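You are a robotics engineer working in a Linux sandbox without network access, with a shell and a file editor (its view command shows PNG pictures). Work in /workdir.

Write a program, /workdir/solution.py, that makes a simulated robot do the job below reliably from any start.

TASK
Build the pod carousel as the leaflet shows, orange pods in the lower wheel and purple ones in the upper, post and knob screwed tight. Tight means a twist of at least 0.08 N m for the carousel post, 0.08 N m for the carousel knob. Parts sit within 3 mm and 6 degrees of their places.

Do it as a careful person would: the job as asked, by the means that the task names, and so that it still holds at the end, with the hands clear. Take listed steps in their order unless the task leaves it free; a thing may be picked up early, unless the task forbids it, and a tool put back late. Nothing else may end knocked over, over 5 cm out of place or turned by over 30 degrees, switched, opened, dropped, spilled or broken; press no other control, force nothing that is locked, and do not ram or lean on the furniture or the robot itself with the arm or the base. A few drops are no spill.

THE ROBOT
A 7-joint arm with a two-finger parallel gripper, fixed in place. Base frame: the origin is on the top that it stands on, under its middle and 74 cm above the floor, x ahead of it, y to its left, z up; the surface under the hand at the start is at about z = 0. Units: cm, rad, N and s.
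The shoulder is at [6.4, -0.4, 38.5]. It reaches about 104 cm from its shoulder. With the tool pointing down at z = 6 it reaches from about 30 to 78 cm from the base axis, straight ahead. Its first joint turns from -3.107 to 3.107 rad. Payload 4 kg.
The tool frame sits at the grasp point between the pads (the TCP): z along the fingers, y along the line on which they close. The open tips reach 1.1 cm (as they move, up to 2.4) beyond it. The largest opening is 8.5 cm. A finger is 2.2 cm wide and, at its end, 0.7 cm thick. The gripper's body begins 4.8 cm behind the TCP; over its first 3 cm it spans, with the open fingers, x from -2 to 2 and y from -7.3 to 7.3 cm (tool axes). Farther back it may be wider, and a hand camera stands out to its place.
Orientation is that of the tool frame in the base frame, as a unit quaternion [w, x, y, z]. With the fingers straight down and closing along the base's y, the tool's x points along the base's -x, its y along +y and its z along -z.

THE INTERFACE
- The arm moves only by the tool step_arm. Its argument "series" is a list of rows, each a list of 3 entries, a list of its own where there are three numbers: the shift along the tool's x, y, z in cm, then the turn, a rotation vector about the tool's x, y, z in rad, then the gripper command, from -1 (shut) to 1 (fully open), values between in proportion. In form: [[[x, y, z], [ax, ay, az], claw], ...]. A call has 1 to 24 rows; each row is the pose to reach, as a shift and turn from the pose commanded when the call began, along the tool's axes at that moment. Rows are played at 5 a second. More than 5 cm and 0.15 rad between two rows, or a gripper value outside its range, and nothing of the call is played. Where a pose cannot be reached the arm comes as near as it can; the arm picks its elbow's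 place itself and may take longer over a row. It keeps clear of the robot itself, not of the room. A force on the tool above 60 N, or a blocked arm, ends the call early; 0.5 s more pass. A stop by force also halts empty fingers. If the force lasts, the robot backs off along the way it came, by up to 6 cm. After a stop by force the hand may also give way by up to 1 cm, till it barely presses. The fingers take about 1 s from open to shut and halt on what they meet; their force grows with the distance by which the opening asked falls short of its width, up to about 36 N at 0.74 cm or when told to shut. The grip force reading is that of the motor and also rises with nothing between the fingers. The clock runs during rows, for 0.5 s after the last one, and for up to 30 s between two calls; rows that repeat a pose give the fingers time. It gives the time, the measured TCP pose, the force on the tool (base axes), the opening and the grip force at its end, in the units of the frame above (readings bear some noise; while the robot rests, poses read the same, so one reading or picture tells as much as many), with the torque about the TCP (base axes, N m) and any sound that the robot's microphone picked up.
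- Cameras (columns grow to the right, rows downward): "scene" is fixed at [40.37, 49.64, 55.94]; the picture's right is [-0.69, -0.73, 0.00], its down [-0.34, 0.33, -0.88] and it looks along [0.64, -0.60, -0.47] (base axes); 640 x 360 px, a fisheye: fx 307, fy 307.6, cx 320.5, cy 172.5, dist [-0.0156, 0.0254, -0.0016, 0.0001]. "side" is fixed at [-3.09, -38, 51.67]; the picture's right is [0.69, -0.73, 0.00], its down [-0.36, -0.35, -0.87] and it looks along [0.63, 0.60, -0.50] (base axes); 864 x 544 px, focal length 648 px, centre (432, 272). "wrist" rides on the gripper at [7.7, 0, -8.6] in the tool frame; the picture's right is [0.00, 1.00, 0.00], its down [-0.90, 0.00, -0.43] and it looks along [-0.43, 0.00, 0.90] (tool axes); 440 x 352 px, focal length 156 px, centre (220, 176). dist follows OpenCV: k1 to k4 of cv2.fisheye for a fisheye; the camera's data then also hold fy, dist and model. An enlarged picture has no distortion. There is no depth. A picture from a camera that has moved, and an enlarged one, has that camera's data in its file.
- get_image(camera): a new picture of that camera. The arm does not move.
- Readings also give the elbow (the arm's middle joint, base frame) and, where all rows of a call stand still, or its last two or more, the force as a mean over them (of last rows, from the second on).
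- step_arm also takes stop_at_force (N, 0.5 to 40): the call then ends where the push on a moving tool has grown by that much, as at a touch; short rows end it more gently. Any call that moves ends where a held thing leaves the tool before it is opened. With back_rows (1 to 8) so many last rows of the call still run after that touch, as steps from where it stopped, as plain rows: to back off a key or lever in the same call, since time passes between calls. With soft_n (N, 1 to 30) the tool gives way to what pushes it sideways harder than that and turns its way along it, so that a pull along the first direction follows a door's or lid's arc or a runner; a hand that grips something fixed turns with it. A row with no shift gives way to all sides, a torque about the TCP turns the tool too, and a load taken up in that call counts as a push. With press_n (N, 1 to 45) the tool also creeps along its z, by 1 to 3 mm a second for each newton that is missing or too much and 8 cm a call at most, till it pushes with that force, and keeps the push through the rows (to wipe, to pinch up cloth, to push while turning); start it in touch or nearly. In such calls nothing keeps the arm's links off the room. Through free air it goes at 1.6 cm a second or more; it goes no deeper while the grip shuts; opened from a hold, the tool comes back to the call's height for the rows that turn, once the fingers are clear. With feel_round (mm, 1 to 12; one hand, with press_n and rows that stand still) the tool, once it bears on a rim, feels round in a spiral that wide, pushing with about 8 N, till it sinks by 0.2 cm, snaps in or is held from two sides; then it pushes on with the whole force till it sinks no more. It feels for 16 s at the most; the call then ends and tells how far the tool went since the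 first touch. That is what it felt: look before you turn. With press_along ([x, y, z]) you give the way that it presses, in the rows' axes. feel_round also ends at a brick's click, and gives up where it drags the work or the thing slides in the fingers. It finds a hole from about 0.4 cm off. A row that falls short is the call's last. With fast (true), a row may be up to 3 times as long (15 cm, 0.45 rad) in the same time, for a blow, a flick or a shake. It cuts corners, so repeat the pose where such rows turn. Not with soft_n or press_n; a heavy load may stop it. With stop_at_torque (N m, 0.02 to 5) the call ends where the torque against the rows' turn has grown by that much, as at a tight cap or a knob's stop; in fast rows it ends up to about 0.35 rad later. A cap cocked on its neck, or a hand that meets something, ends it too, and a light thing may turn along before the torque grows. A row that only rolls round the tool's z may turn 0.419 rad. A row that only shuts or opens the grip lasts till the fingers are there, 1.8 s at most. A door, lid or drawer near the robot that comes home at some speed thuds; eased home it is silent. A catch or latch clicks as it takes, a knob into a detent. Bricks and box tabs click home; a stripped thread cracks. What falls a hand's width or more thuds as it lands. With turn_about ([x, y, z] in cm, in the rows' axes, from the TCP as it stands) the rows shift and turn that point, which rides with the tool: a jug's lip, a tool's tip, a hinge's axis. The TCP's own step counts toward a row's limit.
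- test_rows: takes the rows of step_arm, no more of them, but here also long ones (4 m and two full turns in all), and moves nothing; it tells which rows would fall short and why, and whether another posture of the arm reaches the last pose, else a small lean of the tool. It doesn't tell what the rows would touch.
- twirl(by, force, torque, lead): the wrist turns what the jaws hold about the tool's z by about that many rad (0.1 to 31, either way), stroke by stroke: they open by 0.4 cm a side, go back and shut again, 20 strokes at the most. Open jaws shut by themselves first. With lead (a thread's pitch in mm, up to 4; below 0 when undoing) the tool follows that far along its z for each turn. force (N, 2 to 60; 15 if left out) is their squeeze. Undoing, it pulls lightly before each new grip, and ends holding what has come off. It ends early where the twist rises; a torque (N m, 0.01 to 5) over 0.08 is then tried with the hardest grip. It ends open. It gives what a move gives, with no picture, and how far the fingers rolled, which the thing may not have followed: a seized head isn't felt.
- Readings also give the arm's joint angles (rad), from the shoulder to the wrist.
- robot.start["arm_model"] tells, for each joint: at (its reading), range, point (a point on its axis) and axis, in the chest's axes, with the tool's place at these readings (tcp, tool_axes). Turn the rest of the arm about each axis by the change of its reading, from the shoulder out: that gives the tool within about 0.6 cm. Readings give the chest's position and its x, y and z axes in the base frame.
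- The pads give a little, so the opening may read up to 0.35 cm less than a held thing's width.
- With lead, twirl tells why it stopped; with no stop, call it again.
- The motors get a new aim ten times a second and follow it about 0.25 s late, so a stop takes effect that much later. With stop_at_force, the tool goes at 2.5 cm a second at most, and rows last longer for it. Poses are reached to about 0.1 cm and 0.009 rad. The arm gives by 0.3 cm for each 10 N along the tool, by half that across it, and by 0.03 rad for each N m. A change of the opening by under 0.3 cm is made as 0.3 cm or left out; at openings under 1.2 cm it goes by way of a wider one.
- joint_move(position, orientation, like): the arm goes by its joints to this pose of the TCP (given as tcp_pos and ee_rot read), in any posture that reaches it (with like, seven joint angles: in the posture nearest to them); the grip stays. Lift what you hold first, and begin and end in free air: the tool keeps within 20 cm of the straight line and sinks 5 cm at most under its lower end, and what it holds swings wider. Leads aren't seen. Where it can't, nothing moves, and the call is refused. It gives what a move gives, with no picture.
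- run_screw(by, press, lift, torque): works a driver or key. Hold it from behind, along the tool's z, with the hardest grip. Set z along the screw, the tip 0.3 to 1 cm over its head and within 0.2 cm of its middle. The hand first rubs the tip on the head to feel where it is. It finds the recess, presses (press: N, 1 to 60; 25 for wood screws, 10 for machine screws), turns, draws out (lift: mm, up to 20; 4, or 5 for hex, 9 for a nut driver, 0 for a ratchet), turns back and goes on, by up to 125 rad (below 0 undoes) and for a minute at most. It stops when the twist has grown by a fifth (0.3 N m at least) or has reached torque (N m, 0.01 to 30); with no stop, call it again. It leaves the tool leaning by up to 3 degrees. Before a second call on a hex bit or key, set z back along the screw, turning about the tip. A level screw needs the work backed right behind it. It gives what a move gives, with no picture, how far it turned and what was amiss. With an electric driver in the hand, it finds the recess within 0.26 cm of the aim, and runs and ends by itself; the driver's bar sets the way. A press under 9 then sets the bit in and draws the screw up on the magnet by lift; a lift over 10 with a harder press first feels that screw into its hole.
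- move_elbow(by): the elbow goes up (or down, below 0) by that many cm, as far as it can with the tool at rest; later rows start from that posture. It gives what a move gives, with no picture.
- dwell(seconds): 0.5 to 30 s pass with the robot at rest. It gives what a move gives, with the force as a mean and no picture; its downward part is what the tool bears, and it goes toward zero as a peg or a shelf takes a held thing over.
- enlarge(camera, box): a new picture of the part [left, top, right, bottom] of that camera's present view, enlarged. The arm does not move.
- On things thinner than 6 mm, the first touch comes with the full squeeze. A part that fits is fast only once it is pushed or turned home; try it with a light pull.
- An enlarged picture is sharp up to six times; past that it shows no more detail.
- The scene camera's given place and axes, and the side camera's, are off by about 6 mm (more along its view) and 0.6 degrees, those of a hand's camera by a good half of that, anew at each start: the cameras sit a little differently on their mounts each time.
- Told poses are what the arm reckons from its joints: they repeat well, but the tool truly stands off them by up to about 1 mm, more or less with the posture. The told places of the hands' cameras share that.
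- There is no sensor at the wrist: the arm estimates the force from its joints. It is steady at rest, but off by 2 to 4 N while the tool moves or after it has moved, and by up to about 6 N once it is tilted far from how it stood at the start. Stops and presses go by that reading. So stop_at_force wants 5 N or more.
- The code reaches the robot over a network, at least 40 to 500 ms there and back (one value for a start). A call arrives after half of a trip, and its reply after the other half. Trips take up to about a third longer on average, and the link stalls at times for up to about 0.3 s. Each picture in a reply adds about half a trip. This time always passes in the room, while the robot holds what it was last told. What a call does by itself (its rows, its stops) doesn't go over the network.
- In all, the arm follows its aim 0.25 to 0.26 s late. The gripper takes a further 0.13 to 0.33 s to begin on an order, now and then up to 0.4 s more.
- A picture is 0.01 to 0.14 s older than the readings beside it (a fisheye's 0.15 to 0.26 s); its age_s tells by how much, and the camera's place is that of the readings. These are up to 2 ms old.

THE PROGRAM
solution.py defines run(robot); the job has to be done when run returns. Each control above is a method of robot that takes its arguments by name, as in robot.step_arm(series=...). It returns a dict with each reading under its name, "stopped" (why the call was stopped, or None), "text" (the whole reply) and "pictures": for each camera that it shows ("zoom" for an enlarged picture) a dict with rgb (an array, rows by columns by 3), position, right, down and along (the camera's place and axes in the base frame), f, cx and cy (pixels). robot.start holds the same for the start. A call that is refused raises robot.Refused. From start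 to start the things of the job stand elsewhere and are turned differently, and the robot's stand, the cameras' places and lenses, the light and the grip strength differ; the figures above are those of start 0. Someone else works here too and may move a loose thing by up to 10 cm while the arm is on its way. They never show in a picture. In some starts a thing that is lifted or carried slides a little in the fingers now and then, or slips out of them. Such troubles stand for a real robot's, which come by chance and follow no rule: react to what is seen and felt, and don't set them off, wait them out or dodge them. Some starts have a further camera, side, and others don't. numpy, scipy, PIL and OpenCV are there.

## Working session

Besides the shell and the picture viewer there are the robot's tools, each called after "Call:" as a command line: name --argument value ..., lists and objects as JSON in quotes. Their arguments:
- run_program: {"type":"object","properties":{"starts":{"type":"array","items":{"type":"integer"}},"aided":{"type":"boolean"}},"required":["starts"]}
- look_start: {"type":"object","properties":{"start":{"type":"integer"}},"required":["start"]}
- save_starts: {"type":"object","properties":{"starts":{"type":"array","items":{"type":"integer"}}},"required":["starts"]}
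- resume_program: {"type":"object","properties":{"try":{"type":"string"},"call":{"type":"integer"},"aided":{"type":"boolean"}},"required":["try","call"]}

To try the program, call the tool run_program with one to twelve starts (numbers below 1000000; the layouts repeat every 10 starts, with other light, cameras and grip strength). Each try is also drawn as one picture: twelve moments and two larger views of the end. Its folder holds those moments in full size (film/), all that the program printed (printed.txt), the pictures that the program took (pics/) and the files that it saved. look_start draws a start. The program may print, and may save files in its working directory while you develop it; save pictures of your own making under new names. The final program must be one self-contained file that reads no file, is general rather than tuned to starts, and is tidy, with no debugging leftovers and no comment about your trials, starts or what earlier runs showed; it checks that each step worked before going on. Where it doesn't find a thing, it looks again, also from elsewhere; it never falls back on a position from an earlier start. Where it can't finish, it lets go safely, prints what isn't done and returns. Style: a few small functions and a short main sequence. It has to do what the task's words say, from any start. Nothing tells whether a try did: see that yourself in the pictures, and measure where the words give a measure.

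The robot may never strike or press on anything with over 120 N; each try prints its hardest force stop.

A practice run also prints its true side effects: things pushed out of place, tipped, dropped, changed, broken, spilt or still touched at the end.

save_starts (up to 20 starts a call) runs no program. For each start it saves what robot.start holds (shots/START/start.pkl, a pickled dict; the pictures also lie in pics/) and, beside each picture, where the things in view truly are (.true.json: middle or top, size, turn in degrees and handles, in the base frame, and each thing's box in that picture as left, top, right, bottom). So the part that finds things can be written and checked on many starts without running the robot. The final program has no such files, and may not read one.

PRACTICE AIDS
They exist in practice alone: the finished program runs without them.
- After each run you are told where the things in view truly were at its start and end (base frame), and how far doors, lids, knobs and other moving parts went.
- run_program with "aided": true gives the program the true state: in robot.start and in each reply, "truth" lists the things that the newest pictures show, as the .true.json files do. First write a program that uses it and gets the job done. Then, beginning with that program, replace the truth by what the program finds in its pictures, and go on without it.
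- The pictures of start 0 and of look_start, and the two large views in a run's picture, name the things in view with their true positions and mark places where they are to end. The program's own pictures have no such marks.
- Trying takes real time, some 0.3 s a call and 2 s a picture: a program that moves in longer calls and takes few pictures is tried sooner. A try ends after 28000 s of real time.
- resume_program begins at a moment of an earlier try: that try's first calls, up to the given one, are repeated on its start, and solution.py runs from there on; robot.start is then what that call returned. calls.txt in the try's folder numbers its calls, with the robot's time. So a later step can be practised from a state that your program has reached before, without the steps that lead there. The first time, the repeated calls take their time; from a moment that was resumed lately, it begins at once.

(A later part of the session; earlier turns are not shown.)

View /workdir/tmp/m_side.png

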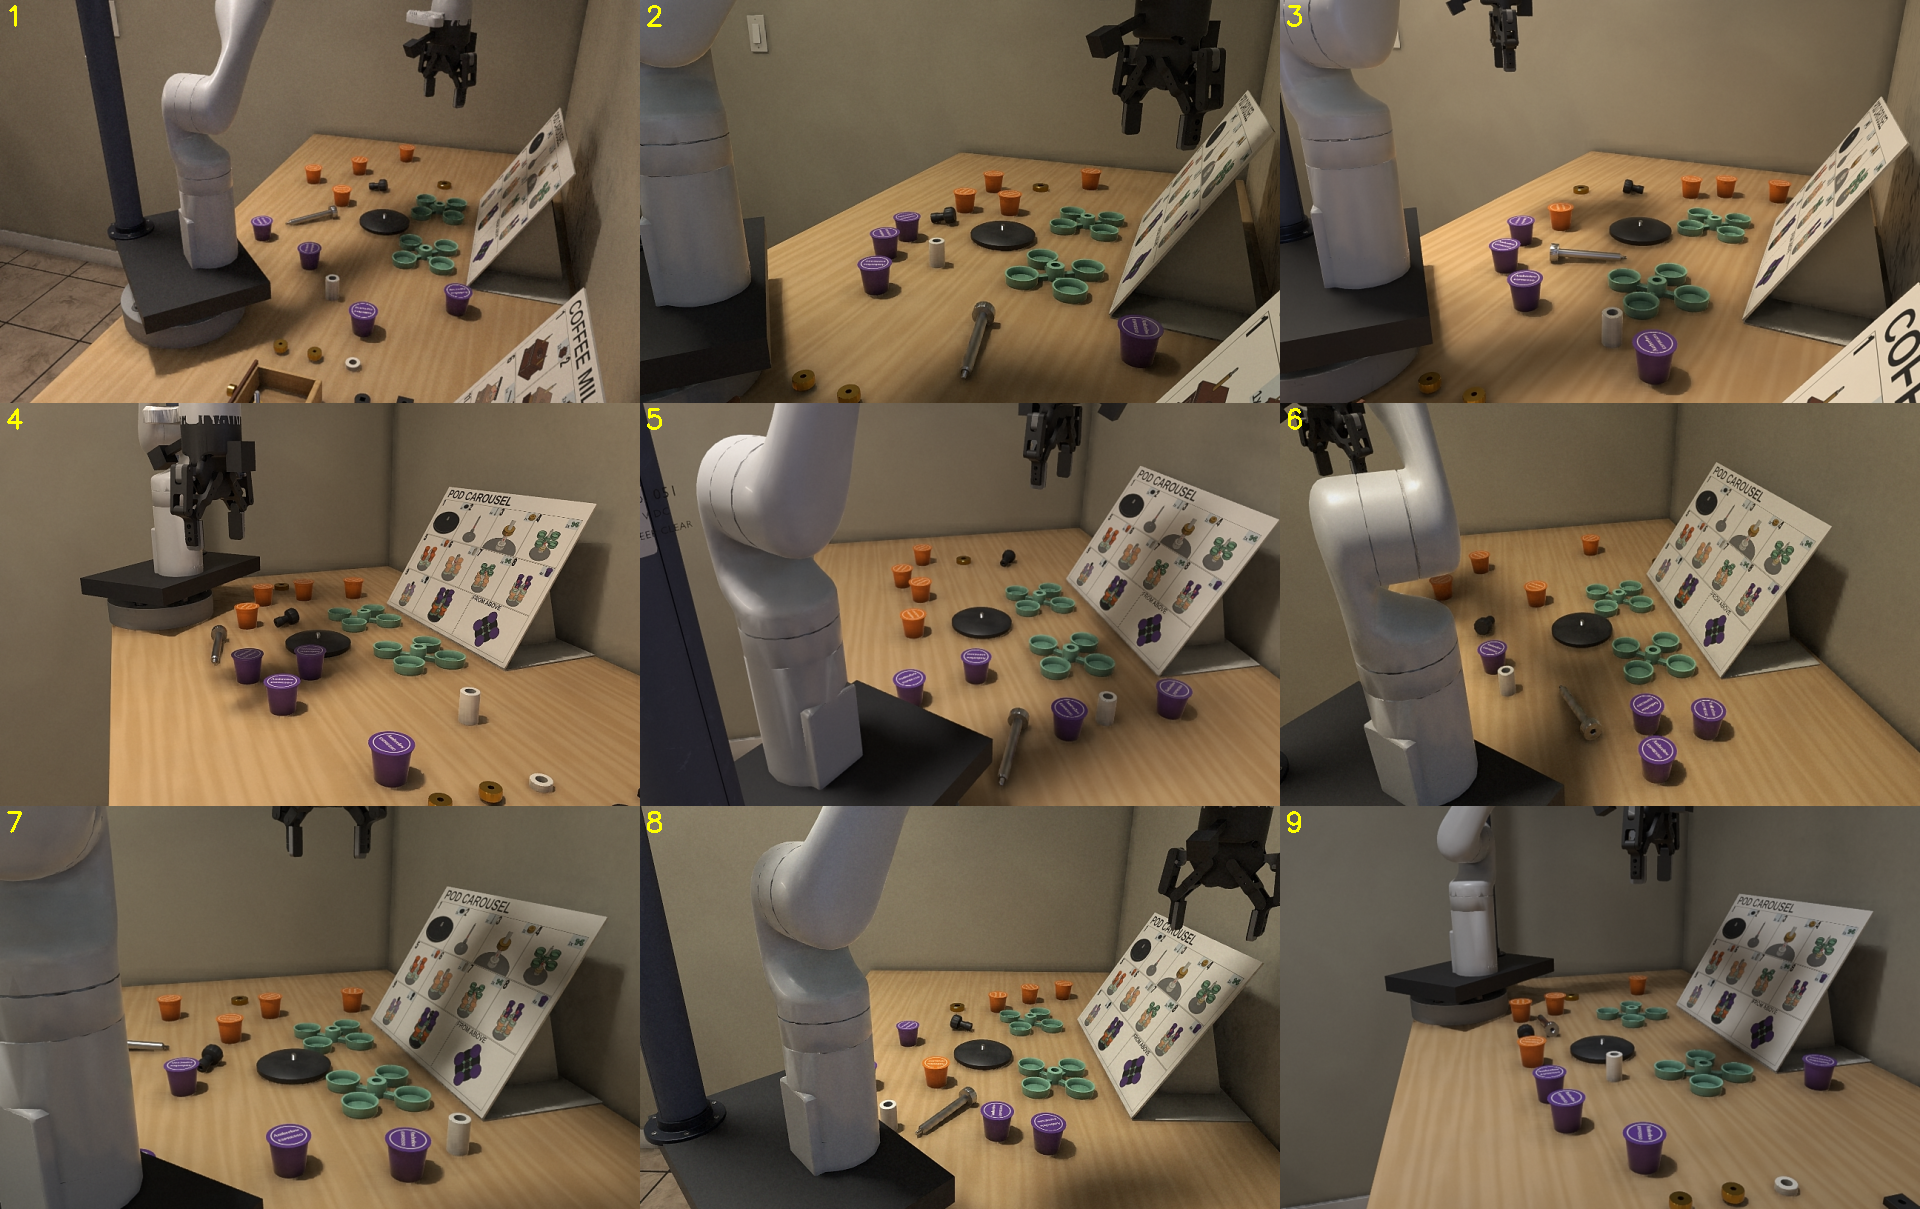

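View /workdir/tmp/m_scene.png

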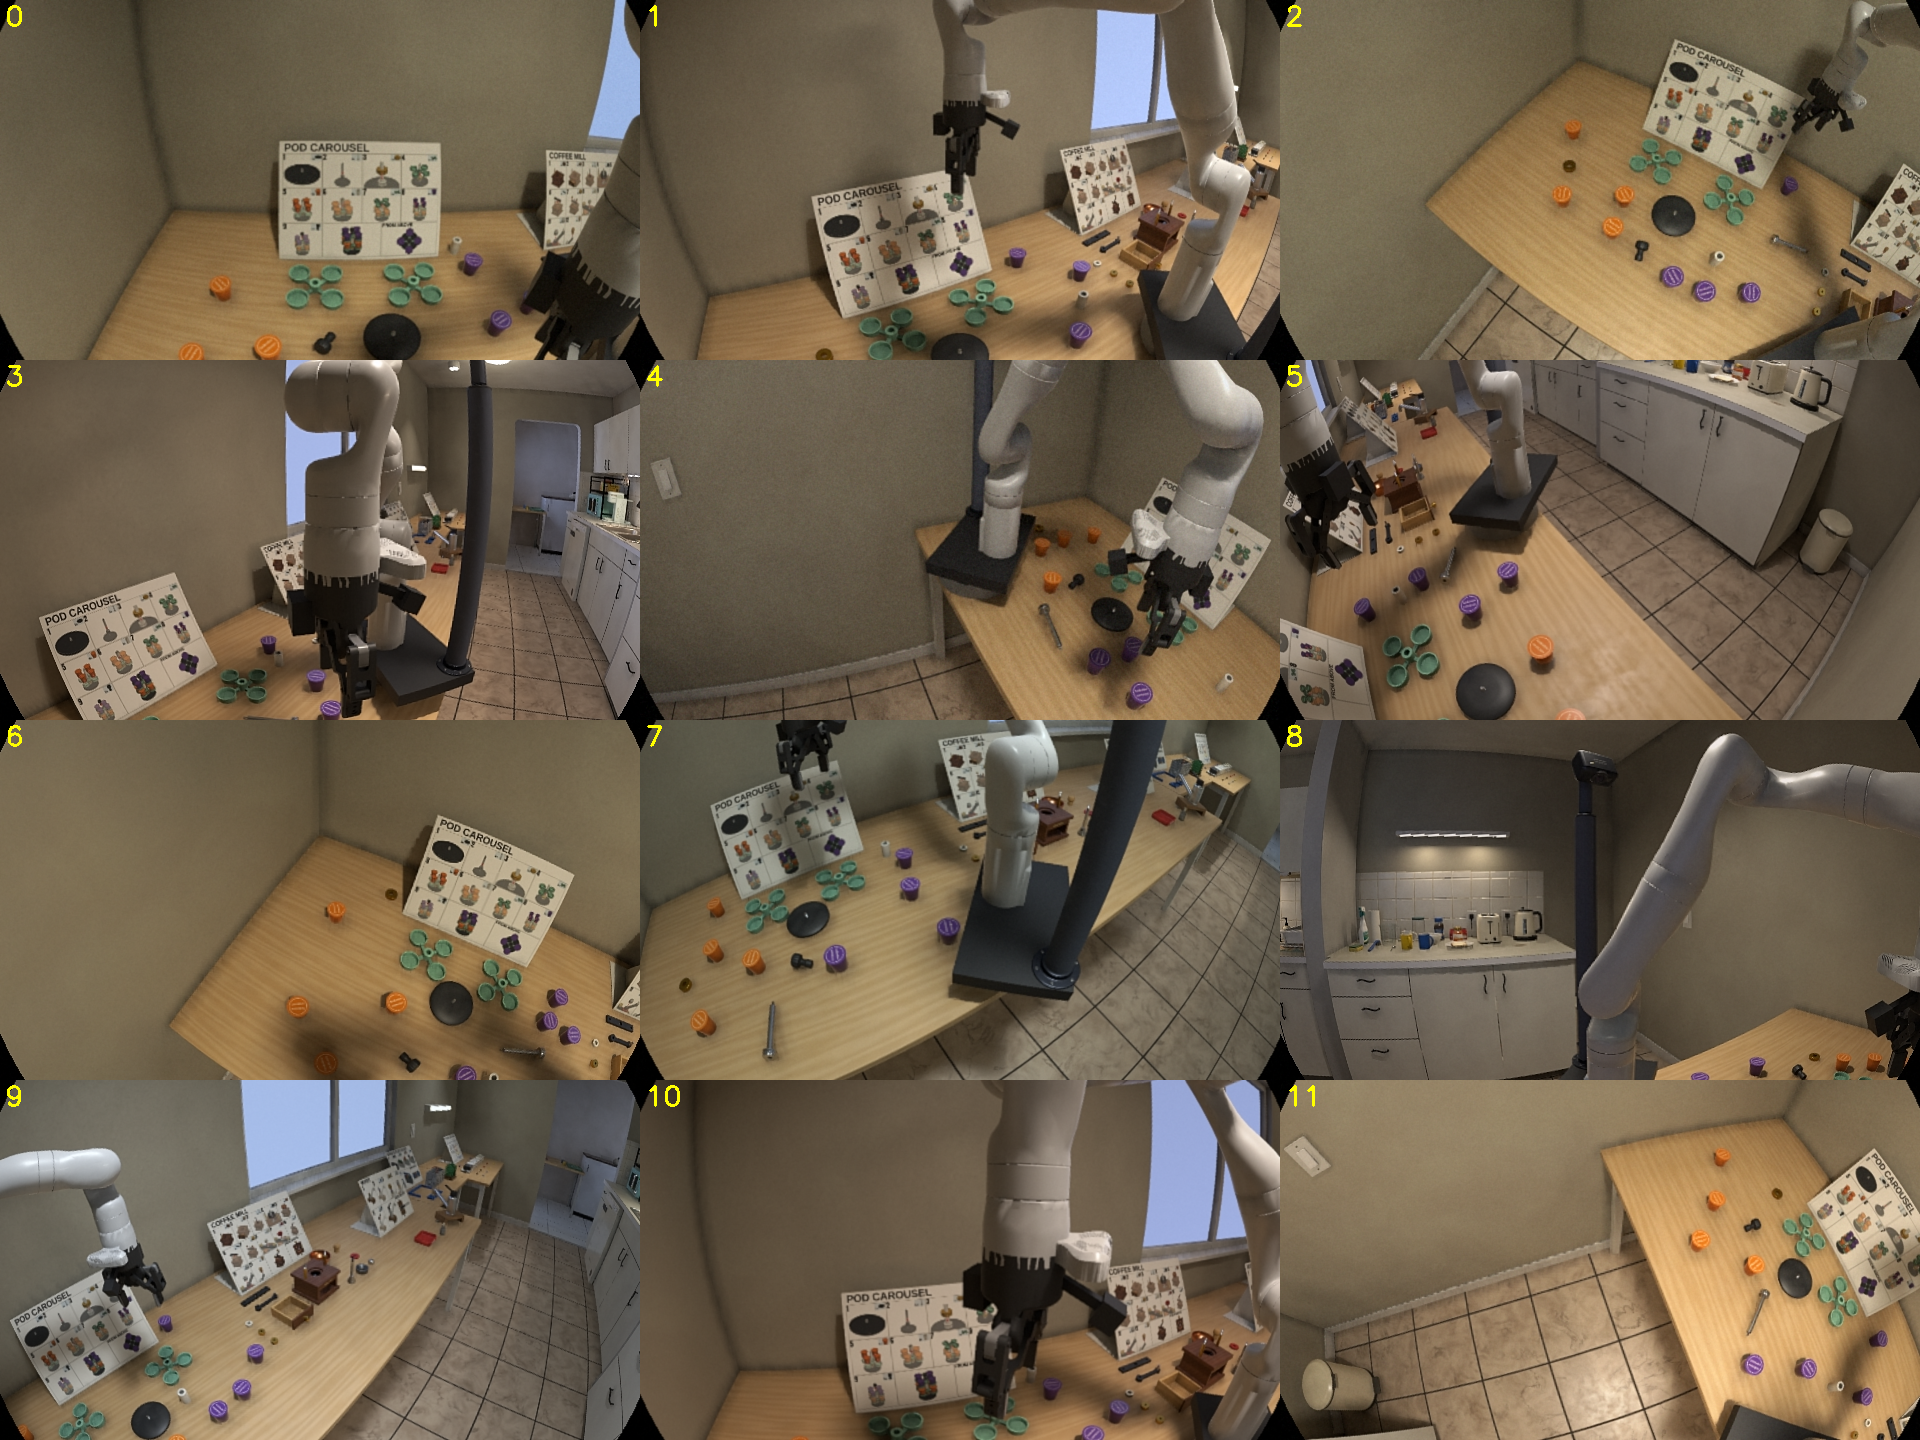

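View /workdir/tmp/m_wrist.png

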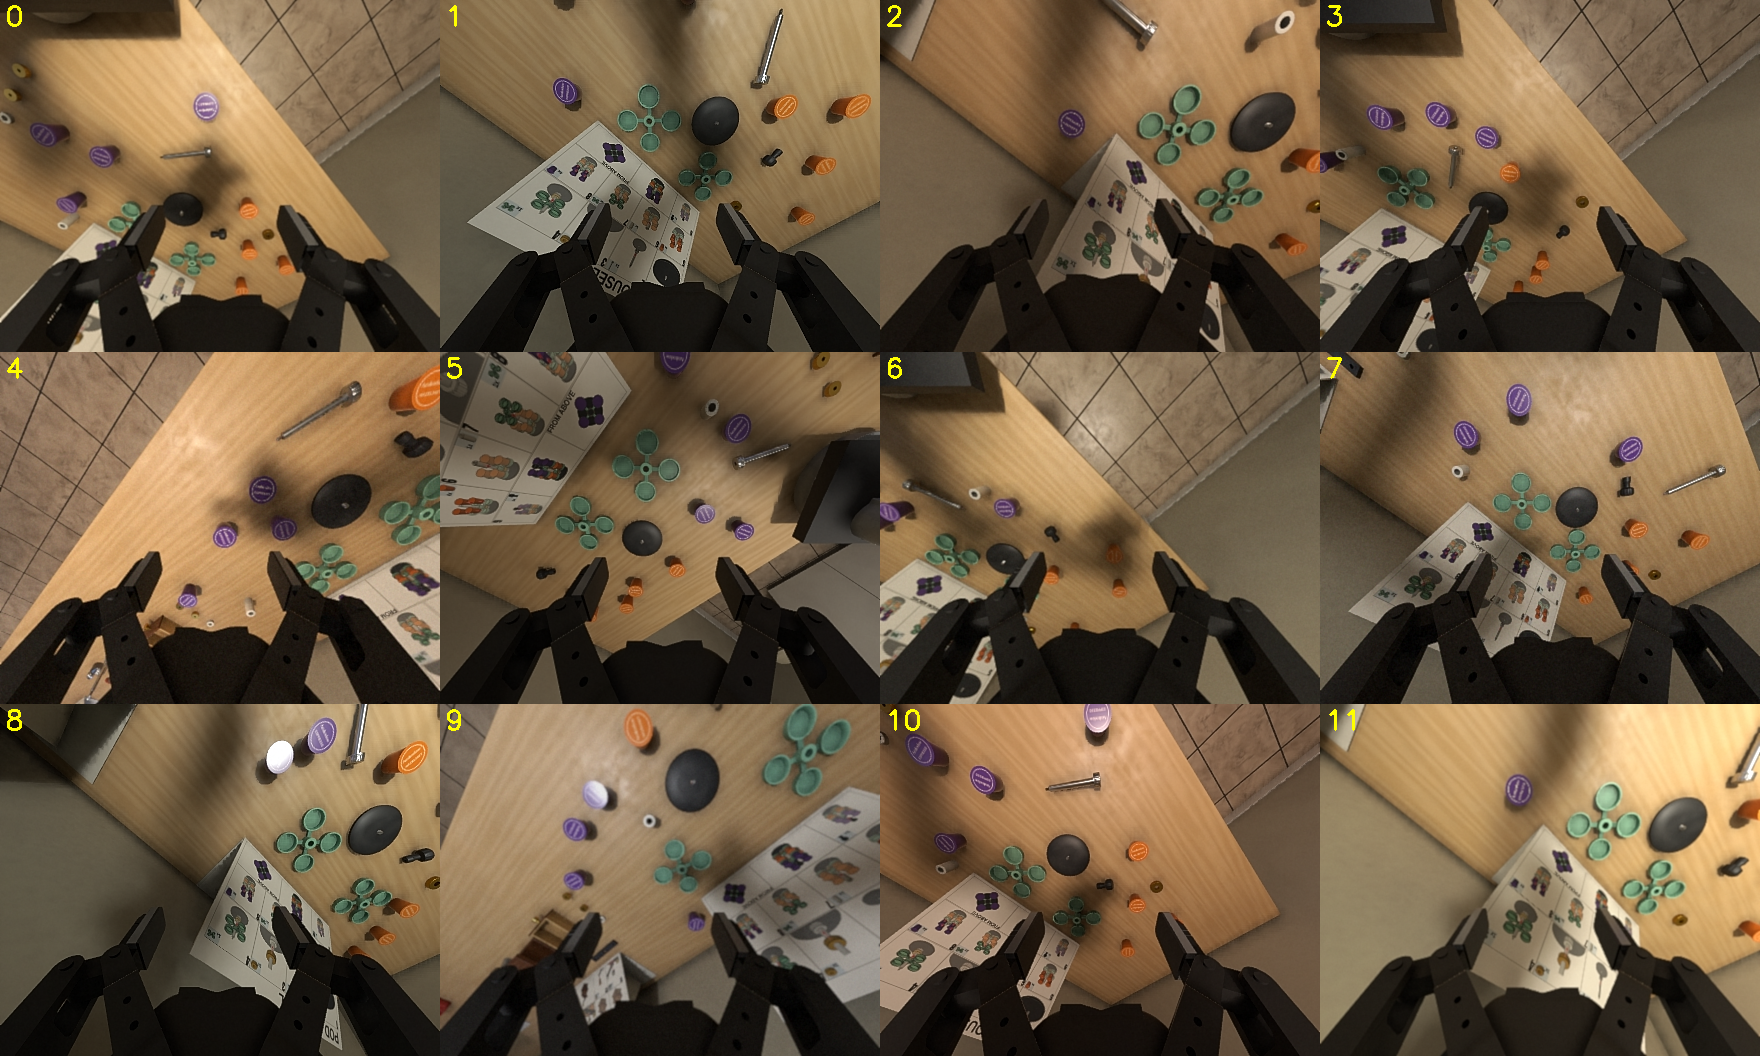

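```bash
cd /workdir; cat > lib0.py <<'EOF'
import numpy as np, cv2, json
from scipy.spatial.transform import Rotation as Rot
def R_of(q): return Rot.from_quat([q[1],q[2],q[3],q[0]]).as_matrix()
def q_of(R):
    x,y,z,w=Rot.from_matrix(R).as_quat(); return [float(w),float(x),float(y),float(z)]
def down(yaw, lean=0.0):
    R0=np.array([[-1,0,0],[0,1,0],[0,0,-1.]])
    return Rot.from_euler('z',yaw).as_matrix()@Rot.from_euler('y',-lean).as_matrix()@R0
def save(name,pic):
    cv2.imwrite(name+'.png',pic['rgb'][:,:,::-1])
EOF
cat lib0.py > solution.py; cat >> solution.py <<'EOF'
def run(robot):
    print(robot.start['text'])
    r=robot.enlarge(camera='scene',box=[275,135,445,265]); print(r['text']); print({k:(v if k!='rgb' else v.shape) for k,v in r['pictures']['zoom'].items()})
    # face the leaflet
    c=np.array([77.5,-3.5,13.3]); n=np.array([-.707,.707,0])*np.cos(0.6)+np.array([0,0,1])*np.sin(0.6)
    R=down(np.radians(-45),np.radians(30))
    cam=c+n*30
    p=cam-R@np.array([7.7,0,-8.6])
    print(p)
    r=robot.joint_move(position=p.tolist(),orientation=q_of(R)); print(r['text'])
    r=robot.get_image(camera='wrist'); print(r['text'])
    for box in ([100,80,220,176],[220,80,340,176],[100,150,220,246],[220,150,340,246]):
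        r=robot.enlarge(camera='wrist',box=box); print(r['text']); print({k:(v if k!='rgb' else v.shape) for k,v in r['pictures']['zoom'].items()})
    r=robot.step_arm(series=[[[0,0,-1],[0,0,0],1]]); print(r['text']); print(r.keys(), r['pictures'].keys())
    r=robot.test_rows(series=[[[0,0,-1],[0,0,0],1],[[-80,0,-1],[0,0,0],1]]); print(r)
    print([a for a in dir(robot)])
EOF
```

```text
(no output)
```

Call:
run_program --starts '[0]' --aided true

```text
start 0: the program ran to its end; ended at 7 s after 9 calls; force stops 0; side effects: none; picture: runs/002_start0/film.png
truly, at the start (base frame, cm): carousel foot middle [52.9, 17.2, 1.4], turned -134.0 degrees; brass bearing middle [62.6, 43.4, 0.6], turned 23.0 degrees; spacer sleeve middle [55.5, -16.4, 2.2], turned 103.0 degrees; pod wheel middle [74.3, 18.4, 1.2], turned -90.0 degrees; hazelnut coffee pod middle [86.8, 36.0, 2.2], turned 4.0 degrees; hazelnut coffee pod middle [74.7, 50.1, 2.2], turned 119.0 degrees; hazelnut coffee pod middle [67.1, 37.2, 2.2], turned -85.0 degrees; hazelnut coffee pod middle [50.5, 35.8, 2.2], turned 111.0 degrees; pod wheel middle [58.0, 2.1, 1.2], turned -90.0 degrees; espresso coffee pod middle [35.3, 1.3, 2.2], turned -113.0 degrees; espresso coffee pod middle [48.5, -12.1, 2.2], turned -151.0 degrees; espresso coffee pod middle [25.0, 25.5, 2.2], turned -85.0 degrees; espresso coffee pod middle [30.3, -9.3, 2.2], turned 129.0 degrees; carousel post middle [35.7, 19.5, 1.1], turned -82.0 degrees; carousel knob middle [61.6, 27.5, 1.5], turned -74.0 degrees
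truly, at the end (base frame, cm): carousel foot middle [52.9, 17.2, 1.4], turned -134.0 degrees; brass bearing middle [62.6, 43.4, 0.6], turned 23.0 degrees; spacer sleeve middle [55.5, -16.4, 2.2], turned 103.0 degrees; pod wheel middle [74.3, 18.4, 1.2], turned -90.0 degrees; hazelnut coffee pod middle [86.8, 36.0, 2.2], turned 4.0 degrees; hazelnut coffee pod middle [74.7, 50.1, 2.2], turned 119.0 degrees; hazelnut coffee pod middle [67.1, 37.2, 2.2], turned -85.0 degrees; hazelnut coffee pod middle [50.5, 35.8, 2.2], turned 111.0 degrees; pod wheel middle [58.0, 2.1, 1.2], turned -90.0 degrees; espresso coffee pod middle [35.3, 1.3, 2.2], turned -113.0 degrees; espresso coffee pod middle [48.5, -12.1, 2.2], turned -151.0 degrees; espresso coffee pod middle [25.0, 25.5, 2.2], turned -85.0 degrees; espresso coffee pod middle [30.3, -9.3, 2.2], turned 129.0 degrees; carousel post middle [35.7, 19.5, 1.1], turned -82.0 degrees; carousel knob middle [61.6, 27.5, 1.5], turned -74.0 degrees; carousel leaflet middle [79.6, -3.2, 13.3], turned -135.0 degrees
rass bearing', 'centre': [62.6, 43.4, 0.6], 'size': [3.8, 3.8, 1.2], 'yaw': 23.0, 'tilt': 0, 'foot_top_z': [0.0, 1.2]}, {'name': 'spacer sleeve', 'centre': [55.5, -16.4, 2.2], 'size': [2.6, 2.6, 4.4], 'yaw': 103.0, 'tilt': 0, 'foot_top_z': [0.0, 4.4]}, {'name': 'pod wheel', 'centre': [74.3, 18.4, 1.2], 'size': [16.2, 16.0, 2.4], 'yaw': -90.0, 'tilt': 0, 'foot_top_z': [0.0, 2.4]}, {'name': 'hazelnut coffee pod', 'centre': [86.8, 36.0, 2.2], 'size': [4.9, 4.8, 4.4], 'yaw': 4.0, 'tilt': 0, 'foot_top_z': [0.0, 4.4]}, {'name': 'hazelnut coffee pod', 'centre': [74.7, 50.1, 2.2], 'size': [4.9, 4.8, 4.4], 'yaw': 119.0, 'tilt': 0, 'foot_top_z': [0.0, 4.4]}, {'name': 'hazelnut coffee pod', 'centre': [67.1, 37.2, 2.2], 'size': [4.9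, 4.8, 4.4], 'yaw': -85.0, 'tilt': 0, 'foot_top_z': [0.0, 4.4]}, {'name': 'hazelnut coffee pod', 'centre': [50.5, 35.8, 2.2], 'size': [4.9, 4.8, 4.4], 'yaw': 111.0, 'tilt': 0, 'foot_top_z': [0.0, 4.4]}, {'name': 'pod wheel', 'centre': [58.0, 2.1, 1.2], 'size': [16.2, 16.0, 2.4], 'yaw': -90.0, 'tilt': 0, 'foot_top_z': [0.0, 2.4]}, {'name': 'espresso coffee pod', 'centre': [35.3, 1.3, 2.2], 'size': [4.9, 4.8, 4.4], 'yaw': -113.0, 'tilt': 0, 'foot_top_z': [0.0, 4.4]}, {'name': 'espresso coffee pod', 'centre': [48.5, -12.1, 2.2], 'size': [4.9, 4.8, 4.4], 'yaw': -151.0, 'tilt': 0, 'foot_top_z': [0.0, 4.4]}, {'name': 'espresso coffee pod', 'centre': [25.0, 25.5, 2.2], 'size': [4.9, 4.8, 4.4], 'yaw': -85.0, 'tilt': 0, 'foot_top_z': [0.0, 4.4]}, {'name': 'espresso coffee pod', 'centre': [30.3, -9.3, 2.2], 'size': [4.9, 4.8, 4.4], 'yaw': 129.0, 'tilt': 0, 'foot_top_z': [0.0, 4.4]}, {'name': 'carousel post', 'centre': [35.7, 19.5, 1.1], 'size': [3.0, 3.0, 13.1], 'yaw': -82.0, 'tilt': 94, 'foot_top_z': [-0.9, 3.1]}, {'name': 'carousel knob', 'centre': [61.6, 27.5, 1.5], 'size': [3.4, 3.4, 4.8], 'yaw': -74.0, 'tilt': 78, 'foot_top_z': [-0.7, 3.6]}, {'name': 'carousel leaflet', 'centre': [79.6, -3.2, 13.3], 'size': [42.0, 19.3, 26.5], 'yaw': -135.0, 'tilt': 0, 'foot_top_z': [0.0, 26.5]}], 'pictures': {}}
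['Refused', '__class__', '__delattr__', '__dict__', '__dir__', '__doc__', '__eq__', '__firstlineno__', '__format__', '__ge__', '__getattr__', '__getattribute__', '__getstate__', '__gt__', '__hash__', '__init__', '__init_subclass__', '__le__', '__lt__', '__module__', '__ne__', '__new__', '__reduce__', '__reduce_ex__', '__repr__', '__setattr__', '__sizeof__', '__static_attributes__', '__str__', '__subclasshook__', '__weakref__', '_answer', '_n', 'start']
```

```bash
cd /workdir; ls -R runs/002_start0; cut -c1-600 runs/002_start0/printed.txt; cat runs/002_start0/calls.txt
```

```text
runs/002_start0:
calls.txt
film
film.png
pics
printed.txt
solution.py

runs/002_start0/film:
00_0s.png
01_0s.png
02_0s.png
03_5s.png
04_5s.png
05_5s.png
06_5s.png
07_5s.png
08_5s.png
09_7s.png
10_7s.png
11_7s.png

runs/002_start0/pics:
000_scene.json
000_scene.png
000_side.json
000_side.png
000_wrist.json
000_wrist.png
001_zoom.json
001_zoom.png
003_wrist.json
003_wrist.png
004_zoom.json
004_zoom.png
005_zoom.json
005_zoom.png
006_zoom.json
006_zoom.png
007_zoom.json
007_zoom.png
time: 0.0
tcp_pos: [31.73, 28.37, 29.55]
ee_rot: [0.002, -0.001, 1.0, 0.0]
contact_force: [0.0, 0.0, 0.0]
torque: [0.0, 0.0, 0.0]
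opening: 8.53
finger_force: 0.0
joint angles: [0.728, 0.309, -0.133, 1.88, 0.052, 0.955, 2.258]
elbow: [15.8, 8.0, 78.59]
chest position: [0.0, -0.01, 38.49]
chest axes: [[1.0, -0.0002, 0.0], [0.0002, 1.0, 0.0], [0.0, 0.0, 1.0]]
3.48 times; it has an f, cx and cy of its own
{'position': array([40.37, 49.64, 55.94]), 'right': array([-0.6865, -0.7271,  0.    ]), 'down': array([-0.3443,  0.3251, -0.8808]), 'along': array([ 0.6404, -0.6047, -0.4736]), 'f': 1068.2, 'cx': 164.5, 'cy': 212.9, 'age_s': 0.216, 'rgb': (640, 640, 3)}
[67.75045852  6.24954148 26.64145573]
time: 2.9
tcp_pos: [67.78, 6.17, 26.6]
ee_rot: [0.237, 0.37, 0.893, -0.101]
contact_force: [-1.2, -1.8, 0.0]
torque: [0.27, -0.07, 0.18]
opening: 8.53
finger_force: 0.1
joint angles: [0.492, 0.716, 0.297, 1.443, 0.375, 0.787, 1.829]
elbow: [30.68, 12.6, 70.12]
chest position: [0.0, -0.01, 38.49]
chest axes: [[1.0, -0.0001, 0.0], [0.0001, 1.0, 0.0], [0.0, 0.0, 1.0]]
taken
3.67 times; it has an f, cx and cy of its own
{'position': array([59.99, 13.95, 30.24]), 'right': array([ 0.7066,  0.7076, -0.003 ]), 'down': array([ 0.4037, -0.3997,  0.823 ]), 'along': array([ 0.5812, -0.5827, -0.5681]), 'f': 571.9, 'cx': 440.0, 'cy': 352.0, 'age_s': 0.119, 'rgb': (352, 440, 3)}
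3.67 times; it has an f, cx and cy of its own
{'position': array([59.99, 13.95, 30.23]), 'right': array([ 0.7066,  0.7076, -0.0031]), 'down': array([ 0.4038, -0.3997,  0.823 ]), 'along': array([ 0.5811, -0.5828, -0.5681]), 'f': 571.9, 'cx': 0.0, 'cy': 352.0, 'age_s': 0.128, 'rgb': (352, 440, 3)}
3.67 times; it has an f, cx and cy of its own
{'position': array([59.99, 13.95, 30.23]), 'right': array([ 0.7066,  0.7076, -0.0032]), 'down': array([ 0.4039, -0.3997,  0.823 ]), 'along': array([ 0.581 , -0.5828, -0.5682]), 'f': 571.9, 'cx': 440.0, 'cy': 95.3, 'age_s': 0.131, 'rgb': (352, 440, 3)}
3.67 times; it has an f, cx and cy of its own
{'position': array([59.99, 13.95, 30.23]), 'right': array([ 0.7066,  0.7076, -0.0032]), 'down': array([ 0.4039, -0.3996,  0.823 ]), 'along': array([ 0.581 , -0.5828, -0.5682]), 'f': 571.9, 'cx': 0.0, 'cy': 95.3, 'age_s': 0.127, 'rgb': (352, 440, 3)}
time: 6.6
tcp_pos: [67.38, 6.62, 27.5]
ee_rot: [0.238, 0.369, 0.893, -0.099]
contact_force: [0.4, -2.3, -0.4]
torque: [0.41, 0.12, 0.05]
opening: 8.53
finger_force: 0.0
joint angles: [0.504, 0.696, 0.295, 1.445, 0.377, 0.803, 1.826]
elbow: [30.1, 12.61, 70.6]
joints allow a turn about the tool's z of: [5.934, -1.571]
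chest position: [0.0, -0.01, 38.49]
chest axes: [[1.0, 0.0, 0.0], [0.0, 1.0, 0.0], [0.0, 0.0, 1.0]]
dict_keys(['stopped', 'text', 'time', 'tcp_pos', 'ee_rot', 'contact_force', 'torque', 'opening', 'finger_force', 'joint angles', 'elbow', "joints allow a turn about the tool's z of", 'chest position', 'chest axes', 'truth', 'pictures']) dict_keys([])
{'stopped': None, 'text': 'would fall short: row 2 (row 2: joint 4 at its end (1 is at the shoulder); short by 52.2 cm and 0.0 rad; no clear posture reaches the last pose from here)', 'would fall short': 'row 2 (row 2: joint 4 at its end (1 is at the shoulder); short by 52.2 cm and 0.0 rad; no clear posture reaches the last pose from here)', 'truth': [{'name': 'carousel foot', 'centre': [52.9, 17.2, 1.4], 'size': [12.0, 12.0, 2.8], 'yaw': -134.0, 'tilt': 0, 'foot_top_z': [0.0, 2.8]}, {'name': 'brass bearing', 'centre': [62.6, 43.4, 0.6], 'size': [3.8, 3.8, 1.2], 'yaw': 23.0, 'tilt': 0, 'foot_t
['Refused', '__class__', '__delattr__', '__dict__', '__dir__', '__doc__', '__eq__', '__firstlineno__', '__format__', '__ge__', '__getattr__', '__getattribute__', '__getstate__', '__gt__', '__hash__', '__init__', '__init_subclass__', '__le__', '__lt__', '__module__', '__ne__', '__new__', '__reduce__', '__reduce_ex__', '__repr__', '__setattr__', '__sizeof__', '__static_attributes__', '__str__', '__subclasshook__', '__weakref__', '_answer', '_n', 'start']
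1 0.2 s enlarge
2 2.9 s joint_move
3 3.3 s get_image
4 3.9 s enlarge
5 4.4 s enlarge
6 4.8 s enlarge
7 5.4 s enlarge
8 6.6 s step_arm
9 6.9 s test_rows
```

```bash
cd /workdir; python3 -c "
import cv2,numpy as np
p='runs/002_start0/pics/'
a=[cv2.imread(p+f'00{i}_zoom.png') for i in (4,5,6,7)]
m=np.vstack([np.hstack(a[:2]),np.hstack(a[2:])])
cv2.imwrite('tmp/a.png',cv2.resize(m,None,fx=1.6,fy=1.6,interpolation=cv2.INTER_CUBIC))"
```

```text
(no output)
```

View /workdir/tmp/a.png

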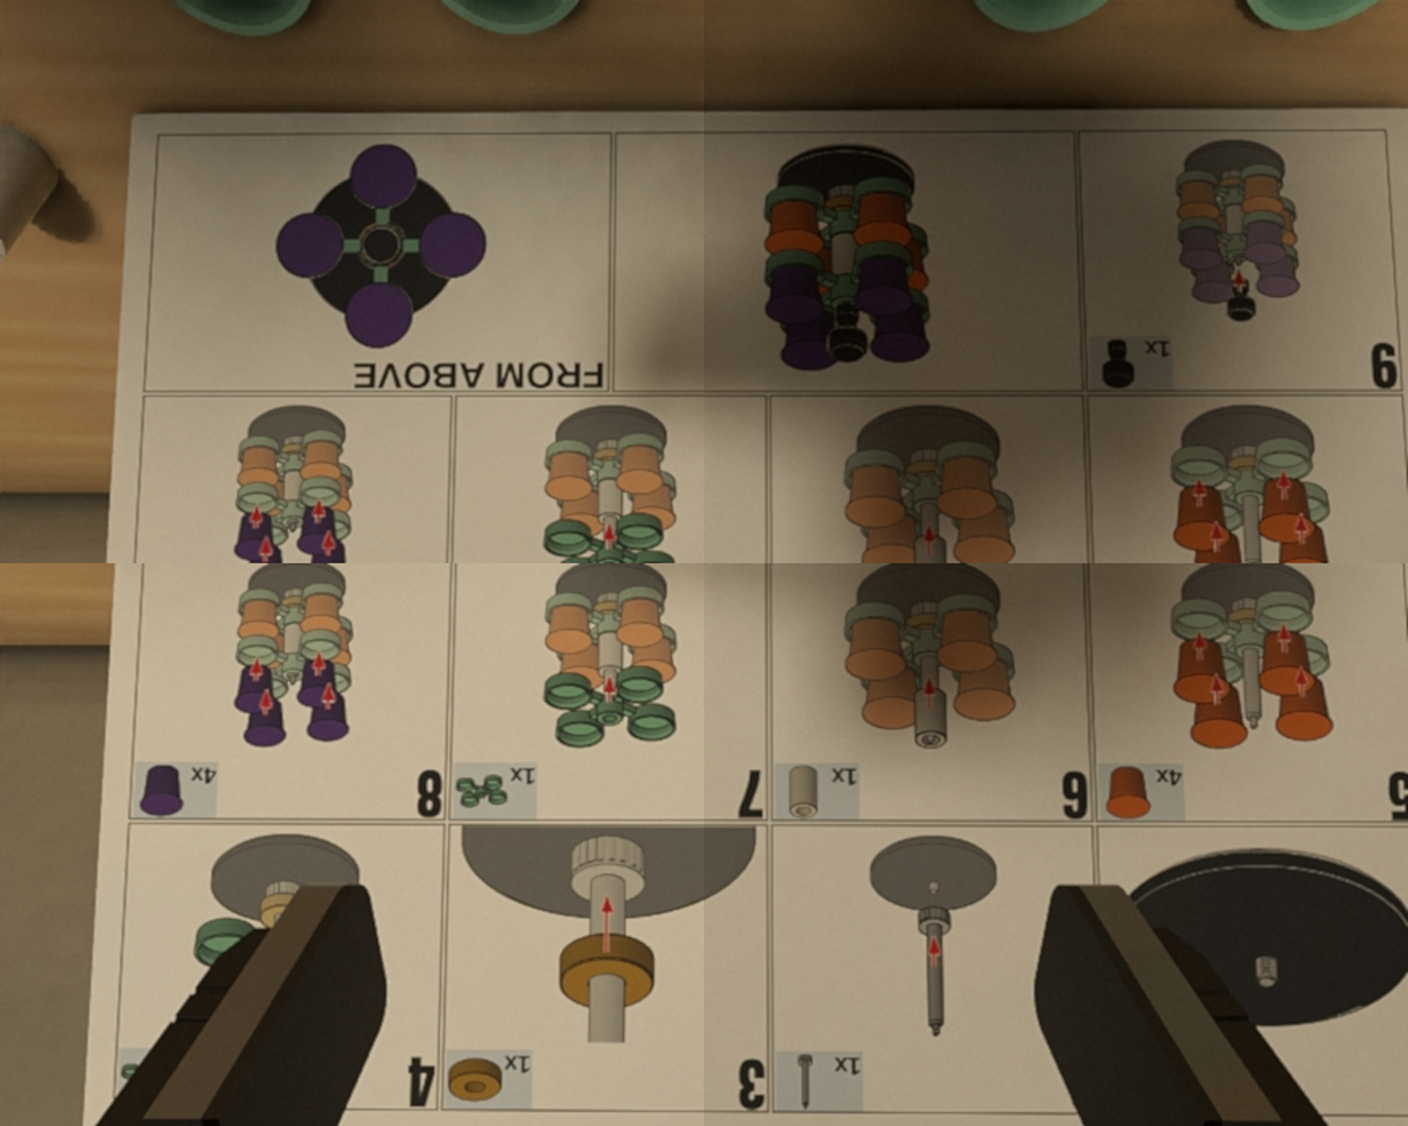

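View /workdir/runs/002_start0/pics/001_zoom.png

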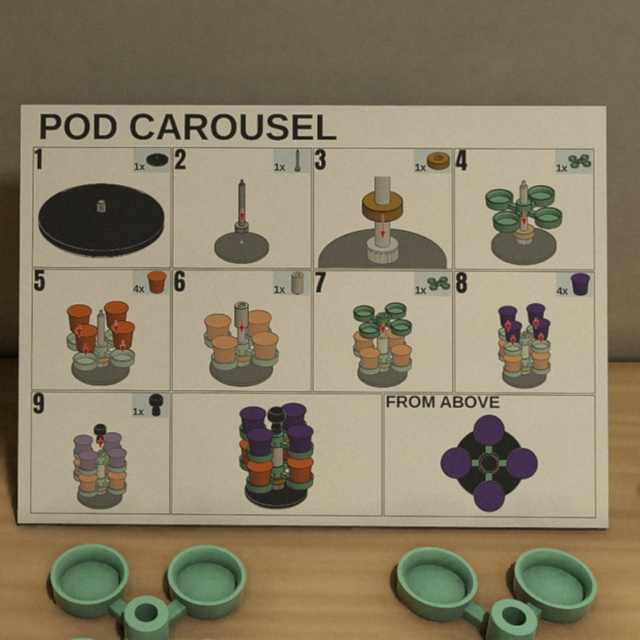

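View /workdir/runs/002_start0/film.png

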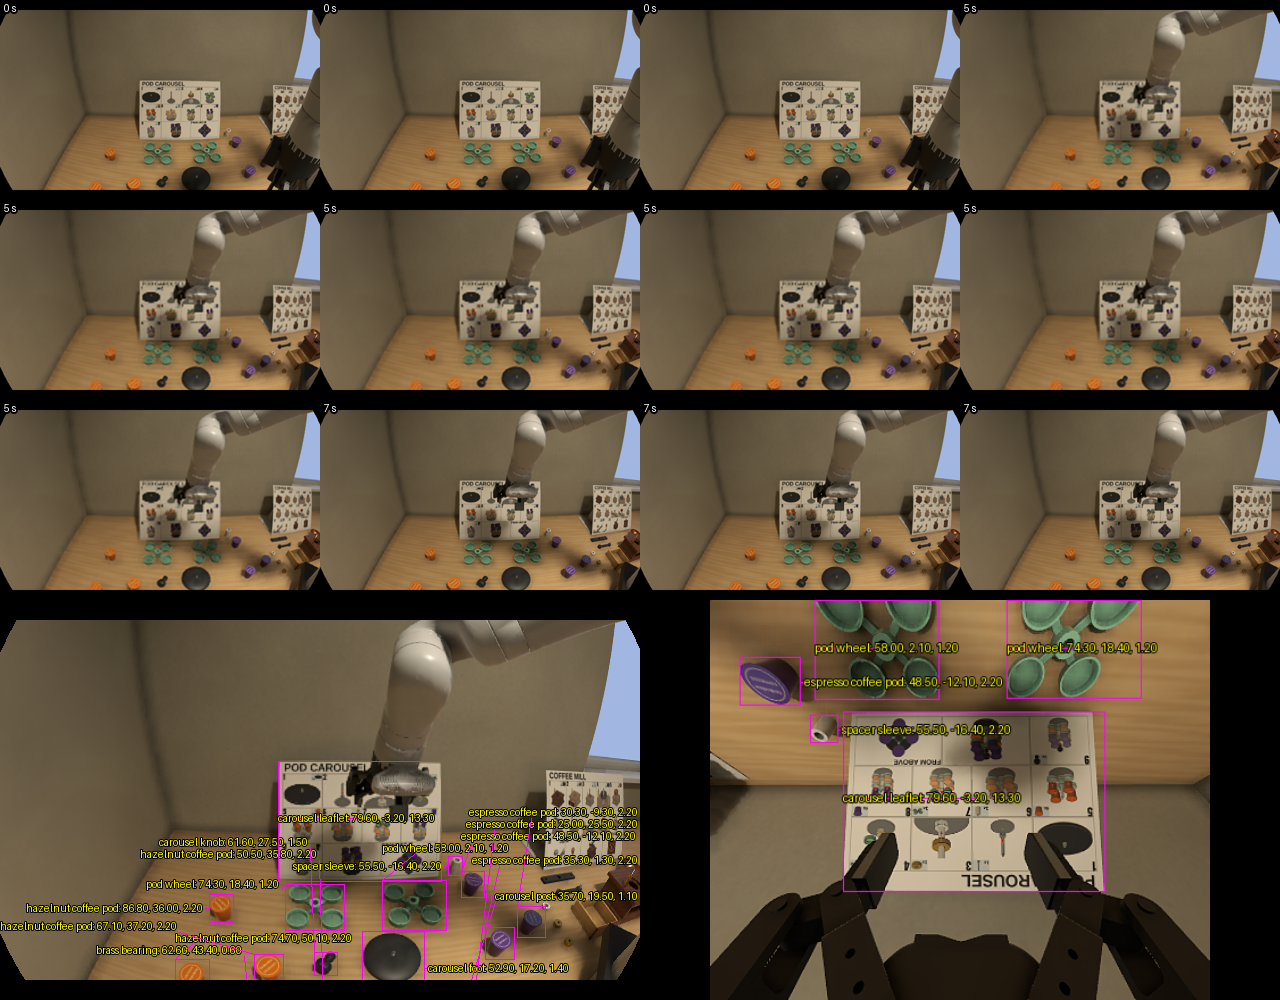

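```bash
cd /workdir; cat >> lib0.py <<'EOF'
CAM=np.array([7.7,0,-8.6])
class A:
    def __init__(s,robot):
        s.r=robot; s.take(robot.start); s.grip=1.0; s.n=0
    def take(s,r):
        if 'tcp_pos' in r:
            s.p=np.array(r['tcp_pos']); s.R=R_of(r['ee_rot']); s.last=r
        return r
    def move(s,p,R=None,grip=None,step=4.5,**kw):
        R=s.R if R is None else R
        if grip is not None: s.grip=grip
        p=np.array(p,float)
        while True:
            d=s.R.T@(p-s.p); w=Rot.from_matrix(s.R.T@R).as_rotvec()
            n=int(max(1,np.ceil(np.linalg.norm(d)/step),np.ceil(np.linalg.norm(w)/0.14)))
            rows=[[(d*k/n).tolist(),(w*k/n).tolist(),s.grip] for k in range(1,min(n,24)+1)]
            r=s.take(s.r.step_arm(series=rows,**kw))
            if r['stopped']: print('STOP',r['stopped'])
            if n<=24 or r['stopped']: return r
    def jm(s,p,R,like=None):
        kw={} if like is None else dict(like=list(like))
        return s.take(s.r.joint_move(position=list(map(float,p)),orientation=q_of(R),**kw))
    def zoom(s,X,half,cam='wrist'):
        if cam=='wrist':
            c=s.p+s.R@CAM; a=s.R@np.array([-0.4318,0,0.902]); rt=s.R[:,1]; dn=np.cross(a,rt); f,cx,cy,W,H=156,220,176,440,352
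        else:
            P=s.r.start['pictures'][cam]; c,a,rt,dn,f,cx,cy=[P[k] for k in ('position','along','right','down','f','cx','cy')]; H,W=P['rgb'].shape[:2]
        v=np.array(X)-c; z=v@a; u0=cx+f*(v@rt)/z; v0=cy+f*(v@dn)/z; h=max(f*half/z,H/12); w=h*W/H
        u0=np.clip(u0,w,W-w); v0=np.clip(v0,h,H-h)
        r=s.r.enlarge(camera=cam,box=[float(u0-w),float(v0-h),float(u0+w),float(v0+h)])
        return r['pictures']['zoom']
def truth(r,name): return [t for t in r['truth'] if name in t['name']]
EOF
cat lib0.py > solution.py; cat >> solution.py <<'EOF'
def run(robot):
    a=A(robot)
    T=robot.start
    a.zoom(a.p+[0,0,9],14,'side')
    a.move(a.p,down(np.radians(60)))
    a.zoom(a.p+[0,0,9],14,'side')
    a.move(a.p,down(np.radians(-30)))
    a.zoom(a.p+[0,0,9],14,'side')
    for name,half,h in (('post',6,16),('foot',6,16),('wheel',7,20),('knob',3,16),('bearing',2.5,16),('sleeve',3,20),('hazel',3,20)):
        t=sorted(truth(T,name),key=lambda t:np.hypot(*t['centre'][:2]))[0]
        c=np.array(t['centre']); az=np.arctan2(c[1],c[0]-6)
        R=down(az)
        if name=='post': R=down(np.radians(5))
        p=np.array([c[0],c[1],h])-R@CAM
        if np.hypot(*p[:2])>76: p[:2]*=76/np.hypot(*p[:2])
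        a.move([a.p[0],a.p[1],20]); a.move([p[0],p[1],20],R); 
        if name=='sleeve': p[2]=16
        r=a.move(p,R); print(name,p,r['tcp_pos'],r['ee_rot'])
        a.zoom(c,half)
        a.zoom(c,half*1.1,'side')
EOF
```

```text
(no output)
```

Call:
run_program --starts '[0]' --aided true

```text
start 0: the program ran to its end; ended at 57 s after 40 calls; force stops 0; side effects: none; picture: runs/003_start0/film.png
truly, at the start (base frame, cm): carousel foot middle [52.9, 17.2, 1.4], turned -134.0 degrees; brass bearing middle [62.6, 43.4, 0.6], turned 23.0 degrees; spacer sleeve middle [55.5, -16.4, 2.2], turned 103.0 degrees; pod wheel middle [74.3, 18.4, 1.2], turned -90.0 degrees; hazelnut coffee pod middle [86.8, 36.0, 2.2], turned 4.0 degrees; hazelnut coffee pod middle [74.7, 50.1, 2.2], turned 119.0 degrees; hazelnut coffee pod middle [67.1, 37.2, 2.2], turned -85.0 degrees; hazelnut coffee pod middle [50.5, 35.8, 2.2], turned 111.0 degrees; pod wheel middle [58.0, 2.1, 1.2], turned -90.0 degrees; espresso coffee pod middle [35.3, 1.3, 2.2], turned -113.0 degrees; espresso coffee pod middle [48.5, -12.1, 2.2], turned -151.0 degrees; espresso coffee pod middle [25.0, 25.5, 2.2], turned -85.0 degrees; espresso coffee pod middle [30.3, -9.3, 2.2], turned 129.0 degrees; carousel post middle [35.7, 19.5, 1.1], turned -82.0 degrees; carousel knob middle [61.6, 27.5, 1.5], turned -74.0 degrees
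truly, at the end (base frame, cm): carousel foot middle [52.9, 17.2, 1.4], turned -134.0 degrees; brass bearing middle [62.6, 43.4, 0.6], turned 23.0 degrees; spacer sleeve middle [55.5, -16.4, 2.2], turned 103.0 degrees; pod wheel middle [74.3, 18.4, 1.2], turned -90.0 degrees; hazelnut coffee pod middle [86.8, 36.0, 2.2], turned 4.0 degrees; hazelnut coffee pod middle [74.7, 50.1, 2.2], turned 119.0 degrees; hazelnut coffee pod middle [65.3, 32.1, 2.2], turned -86.0 degrees; hazelnut coffee pod middle [50.5, 35.8, 2.2], turned 111.0 degrees; pod wheel middle [58.0, 2.1, 1.2], turned -90.0 degrees; espresso coffee pod middle [35.3, 1.3, 2.2], turned -113.0 degrees; espresso coffee pod middle [48.5, -12.1, 2.2], turned -151.0 degrees; espresso coffee pod middle [25.0, 25.5, 2.2], turned -85.0 degrees; espresso coffee pod middle [30.3, -9.3, 2.2], turned 129.0 degrees; carousel post middle [35.7, 19.5, 1.1], turned -82.0 degrees; carousel knob middle [61.6, 27.5, 1.5], turned -74.0 degrees
post [43.37069918 20.17109922  7.4       ] [43.36, 20.12, 7.44] [0.003, -0.044, 0.999, 0.0]
foot [60.12918155 19.8512137   7.4       ] [60.23, 19.86, 7.36] [0.003, -0.178, 0.984, 0.0]
wheel [65.69372864  2.41070827 11.4       ] [65.71, 2.28, 11.36] [-0.001, -0.02, 1.0, 0.0]
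knob [68.50192116 30.91372     7.4       ] [68.45, 30.88, 7.33] [0.0, -0.228, 0.974, 0.0]
bearing [62.26669988 43.57588882  7.4       ] [62.37, 43.69, 7.61] [0.002, -0.322, 0.947, -0.001]
sleeve [ 62.80927917 -18.82166017  16.        ] [62.86, -18.84, 16.06] [0.002, 0.161, 0.987, -0.001]
hazel [56.49951413 40.62657541 11.4       ] [56.63, 40.59, 11.56] [0.003, -0.334, 0.943, 0.001]
```

```bash
cd /workdir; cat > mont.py <<'EOF'
import sys,cv2,numpy as np,glob
def mont(files,out,cols,w,gamma=0.7):
    ims=[]
    for f in files:
        im=cv2.imread(f) if isinstance(f,str) else f
        im=(255*(im/255.)**gamma).astype(np.uint8)
        im=cv2.resize(im,(w,int(w*im.shape[0]/im.shape[1])),interpolation=cv2.INTER_AREA if im.shape[1]>w else cv2.INTER_CUBIC)
        if isinstance(f,str): cv2.putText(im,f.split('/')[-1][:-4],(3,14),0,0.5,(0,255,255),1)
        ims.append(im)
    h=max(i.shape[0] for i in ims); ims=[np.pad(i,((0,h-i.shape[0]),(0,0),(0,0))) for i in ims]
    while len(ims)%cols: ims.append(ims[0]*0)
    cv2.imwrite(out,np.vstack([np.hstack(ims[i:i+cols]) for i in range(0,len(ims),cols)]))
if __name__=='__main__':
    mont(sys.argv[4:],sys.argv[1],int(sys.argv[2]),int(sys.argv[3]))
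EOF
cd runs/003_start0/pics; ls *zoom.png | tr '\n' ' '; Z=($(ls *zoom.png)); python3 ../../../mont.py ../../../tmp/a.png 3 640 ${Z[@]:0:3};  python3 ../../../mont.py ../../../tmp/b.png 4 440 ${Z[3]} ${Z[5]} ${Z[7]} ${Z[9]} ${Z[11]} ${Z[13]} ${Z[15]};  python3 ../../../mont.py ../../../tmp/c.png 3 600 ${Z[4]} ${Z[6]} ${Z[8]} ${Z[10]} ${Z[14]} ${Z[16]}
```

```text
001_zoom.png 003_zoom.png 006_zoom.png 011_zoom.png 012_zoom.png 017_zoom.png 018_zoom.png 023_zoom.png 024_zoom.png 029_zoom.png 030_zoom.png 035_zoom.png 036_zoom.png 041_zoom.png 043_zoom.png 048_zoom.png 049_zoom.png 
```

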